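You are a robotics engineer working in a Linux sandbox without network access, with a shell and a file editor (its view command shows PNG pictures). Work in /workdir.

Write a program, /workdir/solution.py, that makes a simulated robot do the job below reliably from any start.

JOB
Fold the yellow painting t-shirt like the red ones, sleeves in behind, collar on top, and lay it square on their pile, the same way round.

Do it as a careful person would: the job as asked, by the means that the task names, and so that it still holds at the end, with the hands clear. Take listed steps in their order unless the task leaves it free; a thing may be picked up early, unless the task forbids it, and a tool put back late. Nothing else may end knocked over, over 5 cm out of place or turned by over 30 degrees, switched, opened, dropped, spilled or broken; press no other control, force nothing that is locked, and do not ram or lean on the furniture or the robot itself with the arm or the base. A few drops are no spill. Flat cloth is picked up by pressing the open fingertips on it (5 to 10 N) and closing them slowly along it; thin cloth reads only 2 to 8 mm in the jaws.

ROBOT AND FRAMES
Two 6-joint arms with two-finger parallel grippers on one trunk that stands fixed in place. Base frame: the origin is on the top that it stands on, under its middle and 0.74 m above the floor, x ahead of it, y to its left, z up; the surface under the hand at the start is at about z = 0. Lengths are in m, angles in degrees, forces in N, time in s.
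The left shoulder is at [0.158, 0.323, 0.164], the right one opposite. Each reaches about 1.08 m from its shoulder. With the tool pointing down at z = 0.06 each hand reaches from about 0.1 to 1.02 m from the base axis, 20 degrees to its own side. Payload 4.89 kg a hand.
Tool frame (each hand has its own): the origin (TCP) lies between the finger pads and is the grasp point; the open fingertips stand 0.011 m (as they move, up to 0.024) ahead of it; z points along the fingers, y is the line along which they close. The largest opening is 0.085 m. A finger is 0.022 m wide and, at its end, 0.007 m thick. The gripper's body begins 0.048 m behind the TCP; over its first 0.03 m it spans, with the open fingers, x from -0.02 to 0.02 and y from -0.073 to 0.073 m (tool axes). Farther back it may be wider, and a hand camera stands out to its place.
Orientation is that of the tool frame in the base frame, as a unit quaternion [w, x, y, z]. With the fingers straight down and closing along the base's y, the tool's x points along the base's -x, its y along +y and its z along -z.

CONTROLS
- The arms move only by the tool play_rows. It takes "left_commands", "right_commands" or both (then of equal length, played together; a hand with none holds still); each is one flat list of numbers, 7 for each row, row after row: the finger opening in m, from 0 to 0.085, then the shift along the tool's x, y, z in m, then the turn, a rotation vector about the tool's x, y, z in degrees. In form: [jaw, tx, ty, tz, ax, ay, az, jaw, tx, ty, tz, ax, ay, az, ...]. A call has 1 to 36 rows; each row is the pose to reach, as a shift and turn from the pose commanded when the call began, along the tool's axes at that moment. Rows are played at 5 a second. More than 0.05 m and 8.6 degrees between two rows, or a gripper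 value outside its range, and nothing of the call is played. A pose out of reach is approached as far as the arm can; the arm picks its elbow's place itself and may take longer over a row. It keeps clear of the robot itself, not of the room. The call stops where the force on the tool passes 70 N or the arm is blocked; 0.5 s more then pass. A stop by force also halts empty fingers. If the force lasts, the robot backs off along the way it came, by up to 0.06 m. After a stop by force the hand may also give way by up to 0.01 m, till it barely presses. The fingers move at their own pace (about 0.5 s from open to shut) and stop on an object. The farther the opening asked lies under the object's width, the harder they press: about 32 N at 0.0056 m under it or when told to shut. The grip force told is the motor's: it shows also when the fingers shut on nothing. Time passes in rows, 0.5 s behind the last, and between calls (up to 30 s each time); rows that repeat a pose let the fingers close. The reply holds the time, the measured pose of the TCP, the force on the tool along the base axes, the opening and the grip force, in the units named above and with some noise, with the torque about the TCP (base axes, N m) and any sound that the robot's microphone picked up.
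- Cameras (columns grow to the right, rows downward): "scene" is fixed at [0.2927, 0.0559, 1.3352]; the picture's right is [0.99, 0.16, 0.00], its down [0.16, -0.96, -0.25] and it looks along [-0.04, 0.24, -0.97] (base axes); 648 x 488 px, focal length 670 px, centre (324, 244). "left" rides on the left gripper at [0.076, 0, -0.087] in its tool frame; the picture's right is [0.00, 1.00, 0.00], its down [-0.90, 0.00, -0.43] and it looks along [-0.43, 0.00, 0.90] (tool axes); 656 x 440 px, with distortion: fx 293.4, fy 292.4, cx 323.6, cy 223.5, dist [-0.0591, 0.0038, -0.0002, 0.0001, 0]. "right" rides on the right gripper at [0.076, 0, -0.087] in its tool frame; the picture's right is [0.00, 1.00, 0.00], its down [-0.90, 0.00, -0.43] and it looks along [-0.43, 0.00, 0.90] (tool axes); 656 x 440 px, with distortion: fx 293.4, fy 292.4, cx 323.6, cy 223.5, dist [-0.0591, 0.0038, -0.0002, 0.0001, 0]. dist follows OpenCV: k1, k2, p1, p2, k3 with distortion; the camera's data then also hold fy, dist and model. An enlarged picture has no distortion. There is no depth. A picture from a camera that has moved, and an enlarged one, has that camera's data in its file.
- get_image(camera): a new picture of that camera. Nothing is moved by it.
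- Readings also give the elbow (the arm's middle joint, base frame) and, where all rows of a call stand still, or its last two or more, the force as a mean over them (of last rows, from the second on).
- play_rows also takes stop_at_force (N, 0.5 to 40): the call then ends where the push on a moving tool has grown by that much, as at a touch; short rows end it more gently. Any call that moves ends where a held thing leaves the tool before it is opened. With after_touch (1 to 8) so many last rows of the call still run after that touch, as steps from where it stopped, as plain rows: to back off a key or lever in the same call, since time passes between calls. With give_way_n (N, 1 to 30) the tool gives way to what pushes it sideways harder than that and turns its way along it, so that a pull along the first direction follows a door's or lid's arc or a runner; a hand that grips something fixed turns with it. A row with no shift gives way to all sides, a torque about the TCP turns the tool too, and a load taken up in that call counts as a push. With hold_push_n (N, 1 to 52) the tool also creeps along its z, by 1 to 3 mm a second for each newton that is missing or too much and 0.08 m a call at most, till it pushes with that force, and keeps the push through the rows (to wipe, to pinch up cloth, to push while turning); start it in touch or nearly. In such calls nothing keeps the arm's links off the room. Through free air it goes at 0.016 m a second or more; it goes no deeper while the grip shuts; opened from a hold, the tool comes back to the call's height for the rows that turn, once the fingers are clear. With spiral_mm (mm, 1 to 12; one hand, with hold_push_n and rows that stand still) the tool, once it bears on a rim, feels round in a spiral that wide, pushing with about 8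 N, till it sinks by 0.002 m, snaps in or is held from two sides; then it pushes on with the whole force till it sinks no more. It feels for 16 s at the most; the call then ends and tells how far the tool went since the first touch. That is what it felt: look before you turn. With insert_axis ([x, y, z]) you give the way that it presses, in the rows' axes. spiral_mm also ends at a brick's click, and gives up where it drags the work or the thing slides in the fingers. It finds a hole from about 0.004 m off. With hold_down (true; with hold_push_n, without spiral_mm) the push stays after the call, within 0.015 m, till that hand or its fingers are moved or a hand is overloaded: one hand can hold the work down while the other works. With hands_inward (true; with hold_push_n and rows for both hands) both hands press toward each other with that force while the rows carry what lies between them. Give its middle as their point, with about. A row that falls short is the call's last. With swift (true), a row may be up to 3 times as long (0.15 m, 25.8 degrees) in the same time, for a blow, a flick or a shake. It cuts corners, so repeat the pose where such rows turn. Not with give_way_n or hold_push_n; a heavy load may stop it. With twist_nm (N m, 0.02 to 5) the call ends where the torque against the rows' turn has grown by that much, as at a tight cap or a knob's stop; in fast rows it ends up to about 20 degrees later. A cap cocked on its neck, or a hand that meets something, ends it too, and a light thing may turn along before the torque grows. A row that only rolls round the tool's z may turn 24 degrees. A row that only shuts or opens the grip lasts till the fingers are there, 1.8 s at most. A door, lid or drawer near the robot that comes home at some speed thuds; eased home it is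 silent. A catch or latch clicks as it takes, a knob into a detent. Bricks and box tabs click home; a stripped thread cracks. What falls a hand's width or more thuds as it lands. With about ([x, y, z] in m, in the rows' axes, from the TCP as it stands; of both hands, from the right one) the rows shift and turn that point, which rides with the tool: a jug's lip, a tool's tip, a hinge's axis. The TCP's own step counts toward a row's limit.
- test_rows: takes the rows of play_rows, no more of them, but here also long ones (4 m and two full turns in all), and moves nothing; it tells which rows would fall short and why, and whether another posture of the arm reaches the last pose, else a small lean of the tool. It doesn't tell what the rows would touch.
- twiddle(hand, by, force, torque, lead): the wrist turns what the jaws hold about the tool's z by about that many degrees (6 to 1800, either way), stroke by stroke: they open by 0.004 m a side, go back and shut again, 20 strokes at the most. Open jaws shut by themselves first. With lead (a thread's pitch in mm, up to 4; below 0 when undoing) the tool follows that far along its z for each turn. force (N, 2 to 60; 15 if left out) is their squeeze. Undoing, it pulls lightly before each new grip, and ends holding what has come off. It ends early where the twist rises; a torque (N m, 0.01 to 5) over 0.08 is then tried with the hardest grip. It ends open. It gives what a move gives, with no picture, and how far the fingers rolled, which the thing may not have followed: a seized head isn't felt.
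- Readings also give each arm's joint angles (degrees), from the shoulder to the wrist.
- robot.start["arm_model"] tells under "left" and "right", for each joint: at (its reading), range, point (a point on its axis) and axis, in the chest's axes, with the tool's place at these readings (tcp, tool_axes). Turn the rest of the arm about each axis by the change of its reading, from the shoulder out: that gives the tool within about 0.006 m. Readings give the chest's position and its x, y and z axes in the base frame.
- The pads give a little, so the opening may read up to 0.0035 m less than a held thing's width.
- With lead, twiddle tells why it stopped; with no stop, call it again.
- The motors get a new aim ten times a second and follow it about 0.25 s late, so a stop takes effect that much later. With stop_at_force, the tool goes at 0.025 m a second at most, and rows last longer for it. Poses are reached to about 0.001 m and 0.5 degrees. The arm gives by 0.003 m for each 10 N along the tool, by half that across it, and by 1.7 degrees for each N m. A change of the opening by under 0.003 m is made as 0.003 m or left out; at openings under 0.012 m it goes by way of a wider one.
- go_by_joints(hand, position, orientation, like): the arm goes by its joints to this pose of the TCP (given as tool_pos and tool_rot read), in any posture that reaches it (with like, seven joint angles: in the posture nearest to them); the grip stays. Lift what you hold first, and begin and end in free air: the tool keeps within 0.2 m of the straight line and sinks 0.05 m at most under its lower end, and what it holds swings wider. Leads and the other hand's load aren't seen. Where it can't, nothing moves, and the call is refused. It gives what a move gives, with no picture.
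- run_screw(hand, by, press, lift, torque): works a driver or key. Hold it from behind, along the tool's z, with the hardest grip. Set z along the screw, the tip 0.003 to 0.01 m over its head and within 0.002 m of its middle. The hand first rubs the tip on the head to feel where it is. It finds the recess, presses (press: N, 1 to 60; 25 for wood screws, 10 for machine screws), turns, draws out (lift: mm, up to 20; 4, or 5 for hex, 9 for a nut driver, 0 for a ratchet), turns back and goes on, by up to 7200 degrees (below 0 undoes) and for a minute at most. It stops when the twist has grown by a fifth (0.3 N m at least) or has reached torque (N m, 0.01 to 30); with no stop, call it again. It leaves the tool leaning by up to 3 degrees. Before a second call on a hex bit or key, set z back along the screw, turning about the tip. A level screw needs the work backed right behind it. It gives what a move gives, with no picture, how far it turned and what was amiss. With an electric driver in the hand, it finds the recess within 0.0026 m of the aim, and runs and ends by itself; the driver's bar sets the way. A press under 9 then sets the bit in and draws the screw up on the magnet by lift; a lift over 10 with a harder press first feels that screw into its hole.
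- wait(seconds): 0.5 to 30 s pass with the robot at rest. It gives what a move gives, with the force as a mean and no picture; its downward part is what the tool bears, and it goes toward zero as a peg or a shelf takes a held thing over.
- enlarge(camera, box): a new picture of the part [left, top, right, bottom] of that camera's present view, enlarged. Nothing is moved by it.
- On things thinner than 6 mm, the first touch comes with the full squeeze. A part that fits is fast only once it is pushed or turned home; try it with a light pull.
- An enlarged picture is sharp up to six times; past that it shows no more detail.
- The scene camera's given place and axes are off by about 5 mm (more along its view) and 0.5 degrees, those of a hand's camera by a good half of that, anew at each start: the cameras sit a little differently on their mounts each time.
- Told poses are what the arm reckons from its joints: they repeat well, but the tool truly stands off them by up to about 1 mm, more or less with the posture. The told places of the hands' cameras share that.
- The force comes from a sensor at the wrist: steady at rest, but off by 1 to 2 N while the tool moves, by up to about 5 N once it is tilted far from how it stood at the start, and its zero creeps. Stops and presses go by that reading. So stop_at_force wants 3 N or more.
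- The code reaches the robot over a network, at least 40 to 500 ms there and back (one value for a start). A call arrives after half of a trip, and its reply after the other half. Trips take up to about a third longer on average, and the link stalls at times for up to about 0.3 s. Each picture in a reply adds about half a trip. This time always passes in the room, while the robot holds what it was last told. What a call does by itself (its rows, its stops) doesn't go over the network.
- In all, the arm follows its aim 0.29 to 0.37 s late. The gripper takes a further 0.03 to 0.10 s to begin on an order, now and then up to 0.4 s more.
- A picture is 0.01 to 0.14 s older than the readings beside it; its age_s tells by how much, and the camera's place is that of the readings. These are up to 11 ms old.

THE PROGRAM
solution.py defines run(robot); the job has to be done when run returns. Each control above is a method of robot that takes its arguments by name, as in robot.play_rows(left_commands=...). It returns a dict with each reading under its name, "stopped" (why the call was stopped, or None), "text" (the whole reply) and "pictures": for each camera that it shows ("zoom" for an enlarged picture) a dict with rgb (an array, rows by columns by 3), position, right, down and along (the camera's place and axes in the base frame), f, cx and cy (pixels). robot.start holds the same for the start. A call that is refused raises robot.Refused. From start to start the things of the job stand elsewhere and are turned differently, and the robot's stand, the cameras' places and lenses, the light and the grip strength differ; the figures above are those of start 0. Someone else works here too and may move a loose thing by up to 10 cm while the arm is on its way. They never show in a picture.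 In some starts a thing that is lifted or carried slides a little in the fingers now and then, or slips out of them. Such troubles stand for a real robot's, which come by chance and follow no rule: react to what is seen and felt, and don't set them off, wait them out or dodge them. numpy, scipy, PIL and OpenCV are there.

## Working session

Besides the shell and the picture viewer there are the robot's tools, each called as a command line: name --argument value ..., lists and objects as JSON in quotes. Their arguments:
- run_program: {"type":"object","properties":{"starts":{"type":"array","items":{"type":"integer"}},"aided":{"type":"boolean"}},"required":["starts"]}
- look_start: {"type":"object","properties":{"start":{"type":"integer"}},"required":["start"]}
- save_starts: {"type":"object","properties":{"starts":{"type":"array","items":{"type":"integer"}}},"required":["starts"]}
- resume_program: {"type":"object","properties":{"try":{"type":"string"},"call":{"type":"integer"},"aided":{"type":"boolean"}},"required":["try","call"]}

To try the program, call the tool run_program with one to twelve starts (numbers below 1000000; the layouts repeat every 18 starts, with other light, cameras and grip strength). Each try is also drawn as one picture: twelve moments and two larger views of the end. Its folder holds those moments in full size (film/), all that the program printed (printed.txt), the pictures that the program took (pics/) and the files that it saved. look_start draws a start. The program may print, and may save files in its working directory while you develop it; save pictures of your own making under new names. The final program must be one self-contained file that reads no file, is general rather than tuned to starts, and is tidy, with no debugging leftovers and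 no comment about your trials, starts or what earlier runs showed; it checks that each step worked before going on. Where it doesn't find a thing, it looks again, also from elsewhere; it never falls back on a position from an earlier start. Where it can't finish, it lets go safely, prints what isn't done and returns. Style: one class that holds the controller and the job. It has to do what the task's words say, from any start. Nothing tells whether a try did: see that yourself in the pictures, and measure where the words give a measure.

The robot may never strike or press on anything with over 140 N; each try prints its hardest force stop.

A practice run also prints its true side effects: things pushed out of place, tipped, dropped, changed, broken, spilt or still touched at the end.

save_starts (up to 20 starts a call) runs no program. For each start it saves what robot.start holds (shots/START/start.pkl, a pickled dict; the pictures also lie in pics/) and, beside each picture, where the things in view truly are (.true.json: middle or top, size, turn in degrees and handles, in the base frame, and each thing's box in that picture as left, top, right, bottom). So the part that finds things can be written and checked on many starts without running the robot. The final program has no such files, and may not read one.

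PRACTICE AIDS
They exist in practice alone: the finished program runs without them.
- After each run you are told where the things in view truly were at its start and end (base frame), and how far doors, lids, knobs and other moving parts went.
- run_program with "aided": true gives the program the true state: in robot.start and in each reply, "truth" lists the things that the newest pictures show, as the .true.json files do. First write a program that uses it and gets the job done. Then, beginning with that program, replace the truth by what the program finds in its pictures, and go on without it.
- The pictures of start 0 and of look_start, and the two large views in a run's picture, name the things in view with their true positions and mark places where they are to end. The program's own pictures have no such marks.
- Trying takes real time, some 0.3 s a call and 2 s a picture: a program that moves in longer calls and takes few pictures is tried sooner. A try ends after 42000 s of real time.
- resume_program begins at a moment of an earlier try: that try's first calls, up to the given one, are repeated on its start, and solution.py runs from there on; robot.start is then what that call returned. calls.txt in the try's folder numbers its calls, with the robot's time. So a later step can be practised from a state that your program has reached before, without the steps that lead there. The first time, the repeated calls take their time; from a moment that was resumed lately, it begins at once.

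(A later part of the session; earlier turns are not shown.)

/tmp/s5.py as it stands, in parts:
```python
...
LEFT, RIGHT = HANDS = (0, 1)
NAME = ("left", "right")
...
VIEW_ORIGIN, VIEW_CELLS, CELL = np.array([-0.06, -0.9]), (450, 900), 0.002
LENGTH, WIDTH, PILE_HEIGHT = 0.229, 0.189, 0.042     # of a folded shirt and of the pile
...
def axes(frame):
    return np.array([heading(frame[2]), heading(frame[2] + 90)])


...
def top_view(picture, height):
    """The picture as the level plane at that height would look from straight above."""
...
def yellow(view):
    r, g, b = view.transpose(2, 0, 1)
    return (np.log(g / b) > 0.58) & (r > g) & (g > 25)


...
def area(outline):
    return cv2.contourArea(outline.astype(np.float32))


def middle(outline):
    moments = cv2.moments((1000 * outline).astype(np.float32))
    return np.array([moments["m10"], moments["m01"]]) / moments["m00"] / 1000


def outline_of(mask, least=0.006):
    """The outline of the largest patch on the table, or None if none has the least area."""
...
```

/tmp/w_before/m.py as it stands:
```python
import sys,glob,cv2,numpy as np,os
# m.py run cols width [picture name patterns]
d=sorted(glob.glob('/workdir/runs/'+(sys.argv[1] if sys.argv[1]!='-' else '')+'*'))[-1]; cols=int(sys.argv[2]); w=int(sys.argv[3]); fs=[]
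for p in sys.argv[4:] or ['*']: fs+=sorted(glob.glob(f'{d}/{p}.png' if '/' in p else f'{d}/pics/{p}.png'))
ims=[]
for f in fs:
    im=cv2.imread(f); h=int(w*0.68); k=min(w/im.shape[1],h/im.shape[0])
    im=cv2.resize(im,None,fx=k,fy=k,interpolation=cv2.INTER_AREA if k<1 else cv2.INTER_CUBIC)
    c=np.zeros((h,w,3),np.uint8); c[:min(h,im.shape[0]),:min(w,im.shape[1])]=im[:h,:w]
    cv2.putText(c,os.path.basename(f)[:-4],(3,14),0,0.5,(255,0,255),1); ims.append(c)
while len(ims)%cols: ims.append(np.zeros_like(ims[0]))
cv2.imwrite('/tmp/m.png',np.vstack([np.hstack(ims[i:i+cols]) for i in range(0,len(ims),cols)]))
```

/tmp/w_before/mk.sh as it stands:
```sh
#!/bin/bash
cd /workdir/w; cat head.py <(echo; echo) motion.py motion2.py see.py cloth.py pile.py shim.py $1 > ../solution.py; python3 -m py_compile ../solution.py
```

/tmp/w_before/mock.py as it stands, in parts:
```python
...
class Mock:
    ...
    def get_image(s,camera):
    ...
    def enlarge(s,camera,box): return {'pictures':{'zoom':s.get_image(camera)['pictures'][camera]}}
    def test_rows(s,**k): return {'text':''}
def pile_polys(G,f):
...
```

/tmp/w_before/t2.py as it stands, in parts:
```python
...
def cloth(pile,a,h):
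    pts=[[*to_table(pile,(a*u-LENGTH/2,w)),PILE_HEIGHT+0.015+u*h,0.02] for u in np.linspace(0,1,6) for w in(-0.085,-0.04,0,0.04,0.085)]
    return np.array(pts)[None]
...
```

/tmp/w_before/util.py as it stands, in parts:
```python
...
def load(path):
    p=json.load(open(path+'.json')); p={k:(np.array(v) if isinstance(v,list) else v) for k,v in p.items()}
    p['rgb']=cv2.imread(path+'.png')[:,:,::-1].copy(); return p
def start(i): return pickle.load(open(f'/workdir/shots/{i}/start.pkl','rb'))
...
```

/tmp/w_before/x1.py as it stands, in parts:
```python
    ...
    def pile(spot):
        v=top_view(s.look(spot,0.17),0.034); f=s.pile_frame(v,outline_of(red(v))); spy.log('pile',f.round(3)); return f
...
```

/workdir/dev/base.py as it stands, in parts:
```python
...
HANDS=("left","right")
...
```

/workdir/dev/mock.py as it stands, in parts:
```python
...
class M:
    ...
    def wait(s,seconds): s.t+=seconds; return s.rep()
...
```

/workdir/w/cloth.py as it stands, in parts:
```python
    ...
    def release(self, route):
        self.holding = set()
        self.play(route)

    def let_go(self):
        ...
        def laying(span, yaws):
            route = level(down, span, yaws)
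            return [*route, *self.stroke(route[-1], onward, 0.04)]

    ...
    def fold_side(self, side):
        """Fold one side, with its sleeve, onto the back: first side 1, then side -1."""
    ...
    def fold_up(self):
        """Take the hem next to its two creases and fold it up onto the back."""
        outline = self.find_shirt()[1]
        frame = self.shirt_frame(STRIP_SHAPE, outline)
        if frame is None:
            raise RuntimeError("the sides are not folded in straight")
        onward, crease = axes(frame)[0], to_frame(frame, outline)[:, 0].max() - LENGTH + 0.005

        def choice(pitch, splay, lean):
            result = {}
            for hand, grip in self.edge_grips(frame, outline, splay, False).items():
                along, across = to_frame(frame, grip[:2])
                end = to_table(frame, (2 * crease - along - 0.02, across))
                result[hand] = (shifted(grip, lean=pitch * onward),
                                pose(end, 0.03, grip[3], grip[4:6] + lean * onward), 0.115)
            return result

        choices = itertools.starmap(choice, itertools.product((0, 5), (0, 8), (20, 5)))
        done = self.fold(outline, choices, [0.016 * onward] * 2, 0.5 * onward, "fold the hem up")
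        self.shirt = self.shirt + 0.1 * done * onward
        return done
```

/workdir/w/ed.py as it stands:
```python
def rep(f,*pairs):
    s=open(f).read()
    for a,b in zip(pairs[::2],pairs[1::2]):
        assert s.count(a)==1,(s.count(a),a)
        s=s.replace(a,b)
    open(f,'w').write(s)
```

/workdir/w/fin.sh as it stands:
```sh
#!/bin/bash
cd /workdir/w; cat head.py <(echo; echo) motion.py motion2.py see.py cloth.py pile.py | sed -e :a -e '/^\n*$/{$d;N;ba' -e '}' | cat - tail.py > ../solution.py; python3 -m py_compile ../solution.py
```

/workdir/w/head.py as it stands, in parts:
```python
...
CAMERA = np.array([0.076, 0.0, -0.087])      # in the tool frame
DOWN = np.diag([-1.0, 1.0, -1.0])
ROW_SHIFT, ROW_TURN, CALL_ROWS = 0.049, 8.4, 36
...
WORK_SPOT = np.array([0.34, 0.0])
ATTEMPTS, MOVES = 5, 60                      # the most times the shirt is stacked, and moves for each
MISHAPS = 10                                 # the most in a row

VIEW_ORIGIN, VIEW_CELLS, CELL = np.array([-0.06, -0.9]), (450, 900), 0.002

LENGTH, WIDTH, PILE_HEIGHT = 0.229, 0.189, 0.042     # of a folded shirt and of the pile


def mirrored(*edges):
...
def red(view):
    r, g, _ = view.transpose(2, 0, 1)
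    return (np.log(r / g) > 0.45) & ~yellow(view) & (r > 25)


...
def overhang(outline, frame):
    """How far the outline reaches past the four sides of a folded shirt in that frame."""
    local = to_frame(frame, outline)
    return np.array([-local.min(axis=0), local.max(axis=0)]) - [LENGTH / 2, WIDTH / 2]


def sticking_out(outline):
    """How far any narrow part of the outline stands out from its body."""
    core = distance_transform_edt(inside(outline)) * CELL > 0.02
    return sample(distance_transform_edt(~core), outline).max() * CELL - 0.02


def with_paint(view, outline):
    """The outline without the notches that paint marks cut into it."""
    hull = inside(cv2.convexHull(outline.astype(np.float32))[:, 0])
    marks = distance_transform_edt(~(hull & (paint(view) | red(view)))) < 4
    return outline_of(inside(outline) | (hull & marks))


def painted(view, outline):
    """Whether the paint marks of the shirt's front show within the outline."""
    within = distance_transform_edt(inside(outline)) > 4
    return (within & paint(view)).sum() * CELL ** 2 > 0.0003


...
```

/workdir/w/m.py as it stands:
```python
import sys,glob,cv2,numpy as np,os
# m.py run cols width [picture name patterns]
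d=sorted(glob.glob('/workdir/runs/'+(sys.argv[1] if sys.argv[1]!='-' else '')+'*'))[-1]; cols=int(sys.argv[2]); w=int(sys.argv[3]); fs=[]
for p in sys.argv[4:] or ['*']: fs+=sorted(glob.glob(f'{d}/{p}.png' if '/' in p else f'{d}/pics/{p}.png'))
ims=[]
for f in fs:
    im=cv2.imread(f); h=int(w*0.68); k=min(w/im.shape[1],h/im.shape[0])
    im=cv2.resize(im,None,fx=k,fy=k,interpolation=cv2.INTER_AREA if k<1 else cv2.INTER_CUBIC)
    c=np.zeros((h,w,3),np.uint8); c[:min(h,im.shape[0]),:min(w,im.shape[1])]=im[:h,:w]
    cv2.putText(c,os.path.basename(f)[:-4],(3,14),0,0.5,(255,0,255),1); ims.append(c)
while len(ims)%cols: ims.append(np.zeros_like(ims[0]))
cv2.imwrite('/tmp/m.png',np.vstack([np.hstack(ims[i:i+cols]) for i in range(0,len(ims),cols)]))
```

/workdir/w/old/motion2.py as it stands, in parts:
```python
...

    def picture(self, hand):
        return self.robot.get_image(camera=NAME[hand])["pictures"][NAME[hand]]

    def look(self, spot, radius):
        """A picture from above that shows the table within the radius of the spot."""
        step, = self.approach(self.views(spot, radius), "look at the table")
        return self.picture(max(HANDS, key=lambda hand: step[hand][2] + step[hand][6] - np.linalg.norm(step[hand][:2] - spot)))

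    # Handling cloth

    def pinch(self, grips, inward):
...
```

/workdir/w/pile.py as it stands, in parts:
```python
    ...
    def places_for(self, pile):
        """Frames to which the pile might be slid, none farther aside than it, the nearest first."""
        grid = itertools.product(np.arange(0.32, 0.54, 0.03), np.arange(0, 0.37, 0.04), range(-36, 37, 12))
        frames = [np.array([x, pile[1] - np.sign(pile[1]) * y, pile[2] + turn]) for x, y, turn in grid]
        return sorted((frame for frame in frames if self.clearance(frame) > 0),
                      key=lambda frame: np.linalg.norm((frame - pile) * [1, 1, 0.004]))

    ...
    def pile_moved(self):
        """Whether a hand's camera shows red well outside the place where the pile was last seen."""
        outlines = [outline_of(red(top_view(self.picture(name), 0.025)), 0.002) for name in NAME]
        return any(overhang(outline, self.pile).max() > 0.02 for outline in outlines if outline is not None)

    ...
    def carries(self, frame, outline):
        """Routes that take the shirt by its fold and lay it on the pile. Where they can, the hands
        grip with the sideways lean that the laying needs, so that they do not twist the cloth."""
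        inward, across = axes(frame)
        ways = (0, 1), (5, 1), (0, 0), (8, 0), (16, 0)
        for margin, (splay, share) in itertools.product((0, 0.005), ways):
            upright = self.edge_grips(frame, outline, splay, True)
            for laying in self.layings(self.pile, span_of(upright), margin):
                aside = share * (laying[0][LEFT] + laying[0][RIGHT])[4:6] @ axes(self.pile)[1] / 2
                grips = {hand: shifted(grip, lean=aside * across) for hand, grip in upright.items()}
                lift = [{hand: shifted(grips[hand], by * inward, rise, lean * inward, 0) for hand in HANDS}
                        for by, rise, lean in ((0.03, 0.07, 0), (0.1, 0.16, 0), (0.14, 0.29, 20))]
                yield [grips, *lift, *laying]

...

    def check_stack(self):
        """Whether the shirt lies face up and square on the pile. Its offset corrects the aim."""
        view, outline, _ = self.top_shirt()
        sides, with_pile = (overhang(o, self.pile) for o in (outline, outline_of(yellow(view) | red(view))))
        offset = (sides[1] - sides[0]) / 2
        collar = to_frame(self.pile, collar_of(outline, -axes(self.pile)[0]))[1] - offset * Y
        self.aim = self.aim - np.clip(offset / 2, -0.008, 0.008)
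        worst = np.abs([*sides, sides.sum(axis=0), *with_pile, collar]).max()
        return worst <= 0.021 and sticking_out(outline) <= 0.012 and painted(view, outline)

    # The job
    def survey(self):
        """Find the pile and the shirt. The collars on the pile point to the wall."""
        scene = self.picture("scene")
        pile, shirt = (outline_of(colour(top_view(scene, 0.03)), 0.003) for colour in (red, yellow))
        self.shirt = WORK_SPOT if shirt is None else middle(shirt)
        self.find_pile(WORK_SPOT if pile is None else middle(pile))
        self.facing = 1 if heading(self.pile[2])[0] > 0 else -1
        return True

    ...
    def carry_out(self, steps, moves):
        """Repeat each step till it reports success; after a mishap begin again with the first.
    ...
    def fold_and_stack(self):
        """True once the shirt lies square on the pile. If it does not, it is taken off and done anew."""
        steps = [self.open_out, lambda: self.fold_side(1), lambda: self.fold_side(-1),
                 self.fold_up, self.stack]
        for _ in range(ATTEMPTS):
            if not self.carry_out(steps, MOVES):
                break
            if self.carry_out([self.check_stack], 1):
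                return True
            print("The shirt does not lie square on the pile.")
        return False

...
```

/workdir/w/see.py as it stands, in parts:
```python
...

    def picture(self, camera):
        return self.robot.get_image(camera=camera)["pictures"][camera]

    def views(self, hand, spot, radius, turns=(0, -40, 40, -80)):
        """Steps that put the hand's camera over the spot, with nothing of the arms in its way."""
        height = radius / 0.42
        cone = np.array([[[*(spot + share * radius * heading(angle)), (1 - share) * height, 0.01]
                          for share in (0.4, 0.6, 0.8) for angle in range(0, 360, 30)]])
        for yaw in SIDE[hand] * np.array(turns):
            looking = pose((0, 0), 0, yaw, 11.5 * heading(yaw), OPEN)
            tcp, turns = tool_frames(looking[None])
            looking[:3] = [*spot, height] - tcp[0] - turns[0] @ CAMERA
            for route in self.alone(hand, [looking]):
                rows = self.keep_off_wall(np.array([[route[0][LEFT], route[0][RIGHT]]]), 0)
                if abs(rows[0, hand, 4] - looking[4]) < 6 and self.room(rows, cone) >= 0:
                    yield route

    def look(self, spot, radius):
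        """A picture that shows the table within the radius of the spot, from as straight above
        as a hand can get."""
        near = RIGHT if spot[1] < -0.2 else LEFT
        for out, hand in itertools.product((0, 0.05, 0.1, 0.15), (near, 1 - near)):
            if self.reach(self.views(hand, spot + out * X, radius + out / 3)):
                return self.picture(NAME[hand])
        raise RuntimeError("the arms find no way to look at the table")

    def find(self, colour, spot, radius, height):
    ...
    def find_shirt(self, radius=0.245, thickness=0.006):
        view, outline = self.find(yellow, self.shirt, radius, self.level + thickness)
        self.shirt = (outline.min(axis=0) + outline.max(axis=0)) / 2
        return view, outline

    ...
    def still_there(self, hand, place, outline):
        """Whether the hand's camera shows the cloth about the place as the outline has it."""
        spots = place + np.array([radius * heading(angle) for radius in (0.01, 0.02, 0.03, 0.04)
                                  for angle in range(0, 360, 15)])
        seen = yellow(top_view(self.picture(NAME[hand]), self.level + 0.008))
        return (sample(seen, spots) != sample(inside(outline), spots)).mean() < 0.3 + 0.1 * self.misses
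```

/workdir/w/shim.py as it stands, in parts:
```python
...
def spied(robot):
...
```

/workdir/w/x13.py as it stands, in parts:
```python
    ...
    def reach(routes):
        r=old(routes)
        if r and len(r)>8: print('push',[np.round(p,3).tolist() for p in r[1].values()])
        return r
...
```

```bash
cd /workdir/w; python - <<'E'
from ed import rep
rep('see.py','''    def picture(self, camera):
        return self.robot.get_image(camera=camera)["pictures"][camera]
''','''    def picture(self, hand):
        """A picture from the hand's camera, whose place is corrected for the error of its mount."""
        picture = self.robot.get_image(camera=NAME[hand])["pictures"][NAME[hand]]
        error = self.mounts[hand] @ axes((0, 0, self.at[hand, 3]))
        return {**picture, "position": picture["position"] - np.append(error, 0)}

    def steady_picture(self, hand):
        self.robot.wait(seconds=0.5)
        return self.picture(hand)
''','''                return self.picture(NAME[hand])
        raise RuntimeError("the arms find no way to look at the table")
''','''                return self.steady_picture(hand)
        raise RuntimeError("the arms find no way to look at the table")

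    def calibrate(self):
        """Learn how far aside each hand's camera sees the shirt: half a turn reverses that error."""
        for hand in (RIGHT, LEFT):
            outlines = [outline_of(yellow(top_view(self.steady_picture(hand), 0.006)))
                        for turn in (-180, 0) if self.reach(self.views(hand, self.shirt, 0.245, [turn]))]
            places = [middle(outline) for outline in outlines if outline is not None]
            if len(places) == 2 and np.linalg.norm(places[1] - places[0]) < 0.028:
                self.mounts[hand] += (places[1] - places[0]) / 2
        return True
''','self.picture(NAME[hand]), self.level','self.picture(hand), self.level')
rep('pile.py','self.picture(name), 0.025)), 0.002) for name in NAME]','self.picture(hand), 0.025)), 0.002) for hand in HANDS]',
'scene = self.picture("scene")','scene = self.robot.get_image(camera="scene")["pictures"]["scene"]',
'''        steps = [self.open_out, lambda: self.fold_side(1), lambda: self.fold_side(-1),
''','''        steps = [self.open_out, self.calibrate, lambda: self.fold_side(1), lambda: self.fold_side(-1),
''',
'''        grip with the sideways lean that the laying needs, so that they do not twist the cloth."""''','''        grip with part of a strong sideways lean that the laying needs, so as not to twist the cloth."""''',
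'''                aside = share * (laying[0][LEFT] + laying[0][RIGHT])[4:6] @ axes(self.pile)[1] / 2
''','''                aside = share * (laying[0][LEFT] + laying[0][RIGHT])[4:6] @ axes(self.pile)[1] / 2
                aside -= np.clip(aside, -12, 12)
''','- LENGTH + 0.005','- LENGTH + 0.005') if False else None
E
python - <<'E'
from ed import rep
rep('pile.py','self.picture(name), 0.025)), 0.002) for name in NAME]','self.picture(hand), 0.025)), 0.002) for hand in HANDS]',
'scene = self.picture("scene")','scene = self.robot.get_image(camera="scene")["pictures"]["scene"]',
'''        steps = [self.open_out, lambda: self.fold_side(1), lambda: self.fold_side(-1),
''','''        steps = [self.open_out, self.calibrate, lambda: self.fold_side(1), lambda: self.fold_side(-1),
''',
'''        grip with the sideways lean that the laying needs, so that they do not twist the cloth."""''','''        grip with nearly the sideways lean that the laying needs, so as not to twist the cloth."""''',
'''                aside = share * (laying[0][LEFT] + laying[0][RIGHT])[4:6] @ axes(self.pile)[1] / 2
''','''                aside = share * (laying[0][LEFT] + laying[0][RIGHT])[4:6] @ axes(self.pile)[1] / 2
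                aside -= np.clip(aside, -12, 12)
''')
rep('cloth.py','- LENGTH + 0.005','- LENGTH + 0.006')
rep('motion.py','''        self.holding = set()
''','''        self.holding = set()
        self.mounts = np.zeros((2, 2))                   # how far aside each hand's camera sees things
''')
E
cat > x14.py <<'E'
def run(robot):
    robot.start['pictures']=pickle.load(open('/workdir/shots/11/start.pkl','rb'))['pictures']
    spy,s=spied(robot); s.edge=0.728; s.pile=np.array([0.242,-0.677,208.7]); s.lies='by the hem'; s.shirt=np.array([0.445,0.01]); s.find_shirt()
    for hand in HANDS:
        for t in (90,0,-90,-180):
            if s.reach(s.views(hand,s.shirt,0.245,[t])):
                o=outline_of(yellow(top_view(s.steady_picture(hand),0.006))); print(hand,t,1000*middle(o),area(o))
    s.calibrate(); print(1000*s.mounts)
    print(s.carry_out([lambda: s.fold_side(1), lambda: s.fold_side(-1), s.fold_up, s.stack,s.check_stack],7))
E
./mk.sh x14.py; grep -n get_image /workdir/runs/044_start245/calls.txt | head -16 | cut -c1-30 | tr '\n' ' '
```

```text
1:1 0.3 s get_image 4:4 4.8 s get_image 7:7 7.7 s get_image 10:10 11.2 s get_image 13:13 14.7 s get_image 21:21 38.2 s get_image 24:24 43.7 s get_image 38:38 73.0 s get_image 41:41 77.7 s get_image 44:44 82.6 s get_image 47:47 87.1 s get_image 60:60 119.2 s get_image 63:63 123.9 s get_image 73:73 147.4 s get_image 76:76 150.0 s get_image 79:79 157.1 s get_image 
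```

resume_program --try "044_start245" --call 73

```text
start 245: the program ran to its end; ended at 385 s after 127 calls; force stops 0; side effects: shirts was pushed out of place; picture: runs/047_start245/film.png
truly, at the start (base frame, m): painting t-shirt middle [0.286, -0.419, 0.026], its own corners (two of the hem, then the upper outer ends) [[0.305, -0.421, 0.001], [0.259, -0.373, 0.001], [0.229, -0.343, 0.005], [0.367, -0.476, 0.001]], the middle of its top edge [0.259, -0.307, 0.001], 24% lying open; folded red t-shirt middle [0.239, -0.676, 0.031], turned -62.0 degrees; folded red t-shirt middle [0.245, -0.671, 0.01], turned -64.0 degrees
truly, at the end (base frame, m): painting t-shirt middle [0.523, -0.515, 0.058], its own corners (two of the hem, then the upper outer ends) [[0.593, -0.444, 0.043], [0.599, -0.553, 0.067], [0.559, -0.527, 0.062], [0.56, -0.562, 0.057]], the middle of its top edge [0.632, -0.481, 0.043], 26% lying open; folded red t-shirt middle [0.529, -0.515, 0.031], turned -74.0 degrees; folded red t-shirt middle [0.535, -0.509, 0.01], turned -78.0 degrees
truly, parts that move: teal box left lid wing turns from 90 (shut) to 0 (open) degrees: 0 at the start, 0 to 0 on the way, 0 at the end; teal box left back ear turns from 90 (shut) to 0 (open) degrees: 0 at the start, 0 to 0 on the way, 0 at the end; teal box lid turns from 90 (shut) to 0 (open) degrees: -0 at the start, -0 to -0 on the way, -0 at the end; teal box lid flap turns from 90 (shut) to 0 (open) degrees: 0 at the start, 0 to 0 on the way, 0 at the end; teal box back wall turns from 90 (shut) to 0 (open) degrees: -0 at the start, -0 to -0 on the way, -0 at the end; teal box left side turns from 90 (shut) to 0 (open) degrees: 0 at the start, 0 to 0 on the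 way, 0 at the end; teal box left front ear turns from 90 (shut) to 0 (open) degrees: -0 at the start, -0 to -0 on the way, -0 at the end; teal box front wall turns from 90 (shut) to 0 (open) degrees: -0 at the start, -0 to -0 on the way, -0 at the end
0 90 [428.006  -3.677] 0.1368939963025906
0 0 [438.152   4.674] 0.13693000281525786
0 -90 [447.143  -5.31 ] 0.13723600298099844
0 -180 [436.497 -13.649] 0.1370780030467813
1 90 [433.281  -5.282] 0.13851800313607607
1 0 [438.785  -9.358] 0.13834799934178313
1 -90 [442.462  -4.04 ] 0.13821200107532794
1 -180 [437.025  -0.56 ] 0.1383180046232585
[[ 0.946  9.109]
 [ 0.692 -4.356]]
True
```

```bash
cd /workdir/w; grep -E ">>|get_image" /workdir/runs/047_start245/log.txt | tail -24 | cut -c1-50 | tr '\n' ';'; ls /workdir/runs/047_start245/pics/*.png | tail -14 | xargs -n1 basename | tr '\n' ' '; P=$(ls /workdir/runs/047_start245/pics/*.png | tail -13 | xargs -n1 basename | cut -c1-3 | sed -n '3p;5p;7p;13p' | sed 's/$/*/'); set -f; python m.py 047_start245 2 656 $P
```

```text
[213.5|  48| 44] get_image right;[219.9|  53| 48] get_image left;[228.2|  59| 52] get_image left;[228.2|  59| 52] >> fold_side by the hem;[232.1|  62| 56] get_image left;[239.2|  67| 59] get_image left;[251.9| 149| 64] >> fold_side by the hem;[260.0| 156| 68] get_image left;[267.1| 161| 71] get_image left;[279.2| 245| 76] >> fold_up by the hem;[287.9| 252| 81] get_image left;[292.8| 255| 84] get_image left;[306.4| 350| 89] >> stack by the hem;[312.2| 356| 93] get_image left;[312.2| 356| 93] >> fetch_pile by the hem;[317.9| 360| 97] get_image right;[317.9| 378|101] >> slide by the hem;[345.2| 392|107] >> fetch_pile by the hem;[349.7| 395|111] get_image right;[355.4| 400|115] get_image left;[369.6| 605|120] get_image left;[369.6| 614|121] get_image right;[377.1|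 712|123] >> check_stack on the pile;[384.1| 718|127] get_image right;154_left.png 159_left.png 162_left.png 173_left.png 176_left.png 187_left.png 191_left.png 201_left.png 205_right.png 221_right.png 225_left.png 231_left.png 232_right.png 238_right.png 
```

View /tmp/m.png

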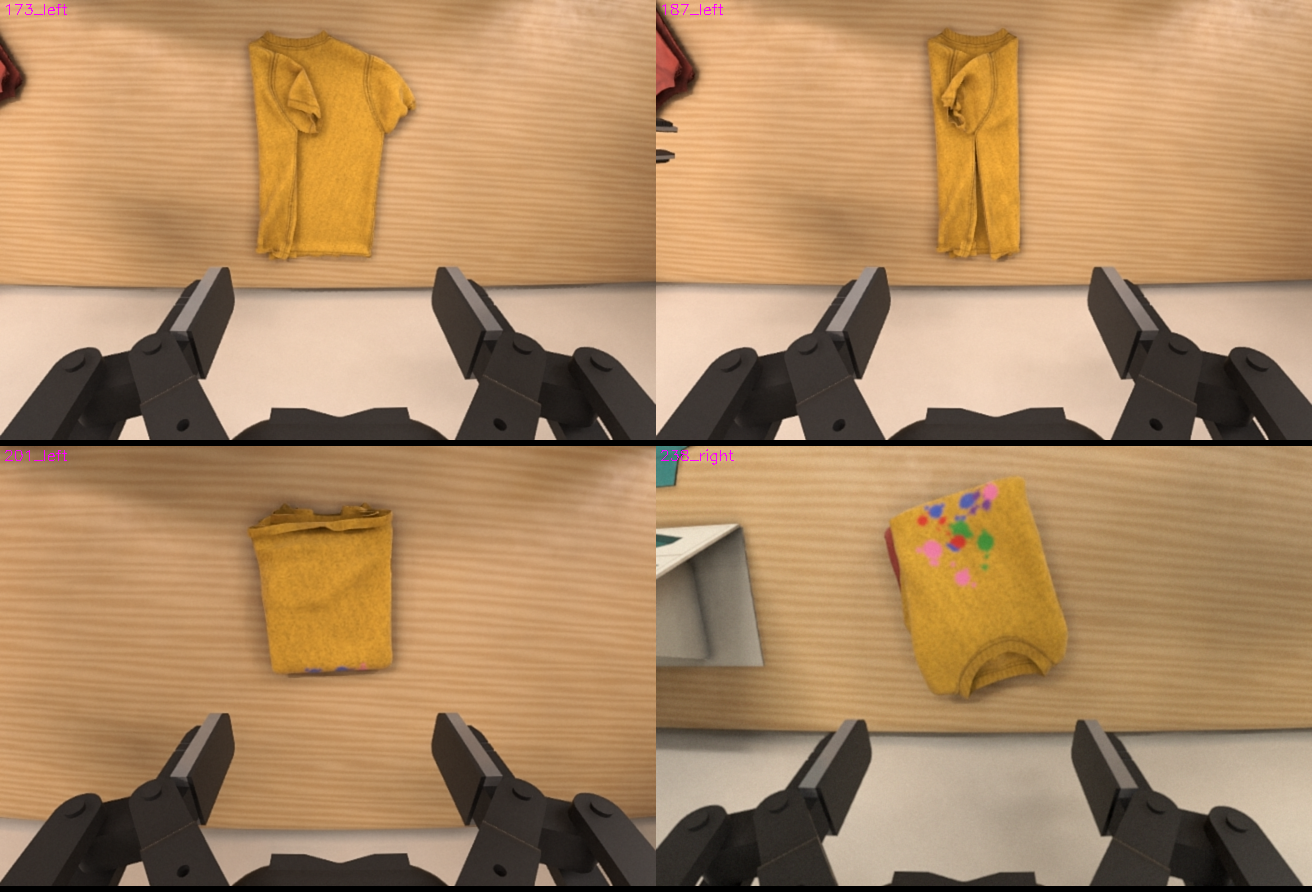

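```bash
cd /workdir/w; cat > t35.py <<'E'
from h1 import *
import json
ims=[]
for run in ('037_start219','044_start241','047_start245','037_start231'):
    P=[p[:-4] for p in sorted(glob.glob('/workdir/runs/%s/pics/*t.png'%run))[2:]]; P=[p for p in P if abs(json.load(open(p+'.json'))['position'][1])>0.3 and json.load(open(p+'.json'))['position'][2]>0.39]
    P.sort(key=lambda p:json.load(open(p+'.json'))['position'][0])
    for p in (P[0],P[-1]):
        im=np.clip(top_view(load(p),0),0,255).astype(np.uint8)[:,:,::-1].copy()
        for x in np.arange(0,0.85,0.1): im[int((x+0.06)/CELL),::4]=0
        for y in np.arange(-0.8,0.85,0.1): im[::4,int(round((y+0.9)/CELL))]=0
        im=im[::-1,::-1]; im=(im[:,:450] if '231' in run else im[:,450:]).copy(); cv2.putText(im,run,(2,14),0,0.5,(255,0,255),1); ims.append(im)
cv2.imwrite('/tmp/m.png',np.vstack([np.hstack(ims[0::2]),np.hstack(ims[1::2])]))
E
python t35.py
```

```text
(no output)
```

View /tmp/m.png

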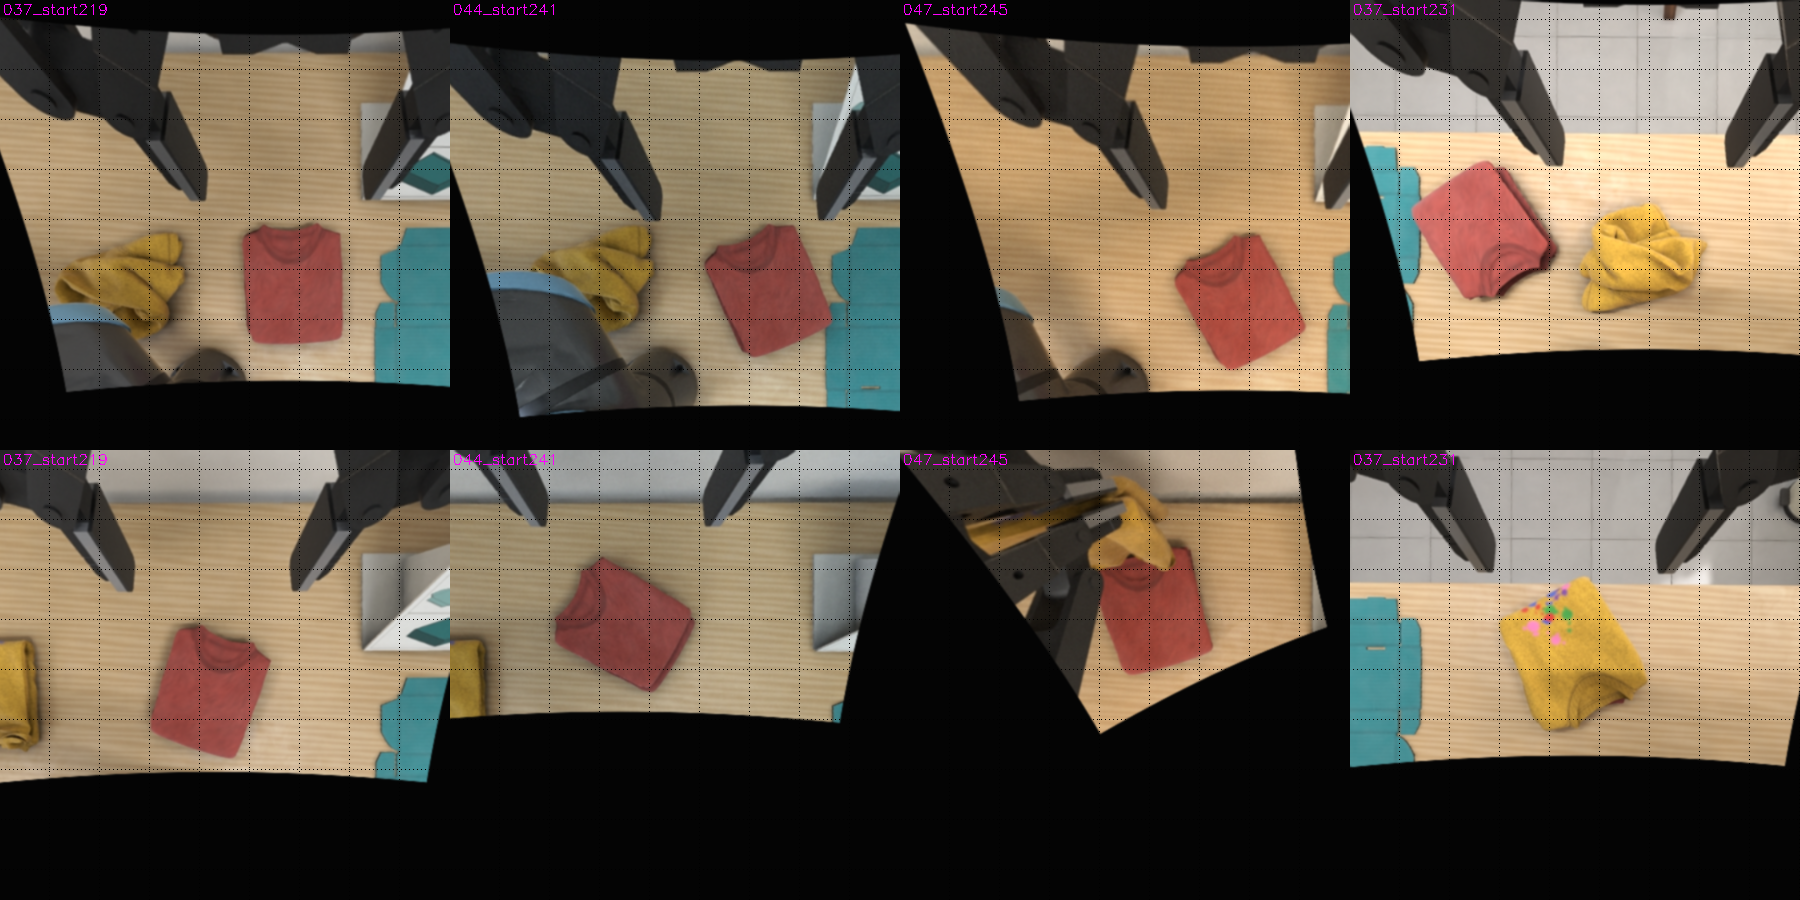

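```bash
cd /workdir/w; python - <<'E'
from ed import rep
rep('see.py','error = self.mounts[hand] @ axes((0, 0, self.at[hand, 3]))','error = picture["position"][2] * self.squint[hand] @ axes((0, 0, self.at[hand, 3]))',
'''        """Learn how far aside each hand's camera sees the shirt: half a turn reverses that error."""
        for hand in (RIGHT, LEFT):''','''        """Learn how far aside each hand's camera sees the shirt: half a turn reverses that error."""
        radius = 0.245
        for hand in (RIGHT, LEFT):''','self.shirt, 0.245, [turn]','self.shirt, radius, [turn]',
'self.mounts[hand] += (places[1] - places[0]) / 2','self.squint[hand] += (places[1] - places[0]) / 2 * FIELD / radius',
'height = radius / 0.42','height = radius / FIELD')
rep('motion.py','''        self.mounts = np.zeros((2, 2))                   # how far aside each hand's camera sees things
''','''        self.squint = np.zeros((2, 2))                   # the angle by which each hand's camera looks aside
''')
rep('head.py','''DOWN = np.diag''','''FIELD = 0.42                                 # a hand camera's clear view: radius per height
DOWN = np.diag''',
'''ATTEMPTS, MOVES = 5, 60                      # the most times the shirt is stacked, and moves for each
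MISHAPS = 10                                 # the most in a row
''','''MOVES, MISHAPS = 60, 10                      # the most moves of an attempt, and mishaps in a row
TOLERANCES = 0.75, 0.8, 0.85, 0.92, 1.0      # of each attempt, as a share of what a neat fold allows
''','''# of a folded shirt and of the pile
''','''# of a folded shirt and of the pile
UNSEEN = np.array([[0.008, 0.004], [0, 0.004]])      # what its outline leaves out on each of its sides
''','''def with_paint(''','''def unfilled(outline):
    """The share of the least rectangle about the outline that lies outside it."""
    return 1 - area(outline) / np.prod(cv2.minAreaRect(outline.astype(np.float32))[1])


def with_paint(''')
rep('pile.py','''    def check_stack(self):''','''    def check_stack(self, tolerance):''',
'''        sides, with_pile = (overhang(o, self.pile) for o in (outline, outline_of(yellow(view) | red(view))))
''','''        sides, with_pile = (overhang(rim, self.pile) + UNSEEN
                            for rim in (outline, outline_of(yellow(view) | red(view))))
''','''        return worst <= 0.021 and sticking_out(outline) <= 0.012 and painted(view, outline)
''','''        flaws = worst / 0.025, sticking_out(outline) / 0.015, unfilled(outline) / 0.2
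        return max(flaws) <= tolerance and painted(view, outline)
''','for _ in range(ATTEMPTS):','for tolerance in TOLERANCES:','[self.check_stack], 1','[lambda: self.check_stack(tolerance)], 1',
'The shirt does not lie square on the pile.','The shirt does not lie neatly enough on the pile.',
'''none farther aside than it, the nearest first."""''','''away from what stands beside it, the nearest first."""''',
'''pile[2] + turn]) for x, y, turn in grid]''','''pile[2] + turn])
                  for x, y, turn in grid if abs(x - pile[0]) < 0.12 + 2 * y]''')
E
./fin.sh; python -m pyflakes ../solution.py; awk 'length>110' ../solution.py; cat t22.py; grep -n "def wait" mock.py
```

```text
# stack() on the mock with the pictures of run 037
from h1 import *
from mock import Mock
import time,json
np.set_printoptions(suppress=True,precision=3,linewidth=200)
for run in sorted(glob.glob('/workdir/runs/037*')):
    st=int(run.split('start')[1]); s=ShirtFolder(Mock(st%18,[]))
    P=sorted(p[:-4] for p in glob.glob(run+'/pics/*t.png'))[2:]; N=[int(p.split('/')[-1].split('_')[0]) for p in P]; J=[json.load(open(p+'.json')) for p in P]
    I=[i for i in range(len(P)-2) if N[i+1]-N[i]<=2 and 'left' in P[i] and 'right' in P[i+1]]
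    i=I[-1]; k=max(k for k in range(i-2) if J[k]['position'][2]>0.395 and abs(J[k]['position'][1])<0.2)
    vr=top_view(load(P[i-2]),0.034); vy=top_view(load(P[k]),0.012); s.clear_hands()
    s.find=lambda c,*a:(vr,outline_of(red(vr))) if c is red else (vy,outline_of(yellow(vy))); s.find_pile(None); s.still_there=lambda *a:True
    pinch=s.pinch; s.pinch=lambda g,d:(print(st,*[p[4:6] for p in g.values()],end=' '),pinch(g,d))[1]; t=time.time()
    print(s.stack(),'%.1fs'%(time.time()-t))
python3.13: No module named pyflakes
```

```bash
cd /workdir/w; sed -i "s/    def test_rows(s,\*\*k): return {'text':''}/&\n    def wait(s,seconds): return s.rep()/" mock.py; export OMP_NUM_THREADS=1 OPENBLAS_NUM_THREADS=1; cp ../solution.py /tmp/s5.py; (timeout 570 python t27.py /tmp/s5.py 60 7 0 1 2 3 4 5 6 7 8 9 11 12 13 14 15 16 17 18 19 20 21 22 23 24 25 26 35 > /tmp/a.txt 2>&1 & (python t22.py; timeout 400 python t25.py /tmp/s5.py 8 0.004 11 7 3 15 5) > /tmp/b.txt 2>&1; wait); cat /tmp/a.txt /tmp/b.txt
```

```text
2/1 1/2 1/1 1/1 1/1 1/1 1/1 1/1 1/1 2/1 1/1 2/1 1/1 1/1 1/1 1/1 1/1 1/1 2/1 1/1 1/1 1/1 1/1 1/1 1/2 1/1 2/2
216 [ 0.012 -0.5  ] [ 0.012 -0.5  ] True 0.3s
219 [0. 0.] [ 0. -0.] True 0.3s
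220 [-0.001 -0.5  ] [-0.001 -0.5  ] True 0.3s
221 [  0.383 -15.995] [  0.383 -15.995] True 0.3s
222 [  0.267 -15.998] [  0.267 -15.998] True 0.3s
223 [-0.017  0.5  ] [-0.017  0.5  ] True 0.3s
226 [ 0.002 -0.5  ] [ 0.002 -0.5  ] True 0.3s
227 [-0.612 15.988] [-0.612 15.988] True 0.3s
228 [-0.  0.] [0. 0.] True 0.2s
229 [  0.171 -15.999] [  0.171 -15.999] True 0.3s
230 [  1.093 -15.963] [  1.093 -15.963] True 0.3s
231 [ 0.008 -0.5  ] [ 0.008 -0.5  ] True 0.3s
11 [0.239, -0.676] -152.0  1/2 1/1 1/1 1/1 3/1 1/2 1/2 1/1 12.2s
7 [0.255, -0.633] -157.0  1/1 1/1 1/2 1/1 1/1 1!1 1/1 1/2 6.1s
3 [0.269, -0.588] -178.0  1/3 1/1 1/1 1/1 1/1 1/1 1/1 1/1 3.7s
15 [0.369, 0.607] 33.0  1/1 1/1 1/1 1/1 1/1 1/1 1/1 1/1 2.9s
5 [0.292, 0.461] 3.0  1/1 1/1 1/1 1/1 1/1 1/1 1/1 1/1 2.1s
```

```bash
cd /workdir/w; sed -i 's/np.clip(aside, -12, 12)/np.clip(aside, -14, 14)/' pile.py; ./fin.sh; cp ../solution.py old/final_v5.py; mkdir -p old/v5; cp head.py motion.py motion2.py see.py cloth.py pile.py old/v5/; tail -22 ../solution.py
```

```text
    def fold_and_stack(self):
        """True once the shirt lies square on the pile. If it does not, it is taken off and done anew."""
        steps = [self.open_out, self.calibrate, lambda: self.fold_side(1), lambda: self.fold_side(-1),
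                 self.fold_up, self.stack]
        for tolerance in TOLERANCES:
            if not self.carry_out(steps, MOVES):
                break
            if self.carry_out([lambda: self.check_stack(tolerance)], 1):
                return True
            print("The shirt does not lie neatly enough on the pile.")
        return False

    def do_job(self):
        if not (self.carry_out([self.survey], 3) and self.fold_and_stack()):
            print("Not done: the yellow shirt does not lie neatly folded on the pile.")
        if not self.carry_out([self.return_pile], 12):
            print("Not done: the pile is not back in its place.")
        self.carry_out([self.clear_hands], 2)


def run(robot):
    ShirtFolder(robot).do_job()
```

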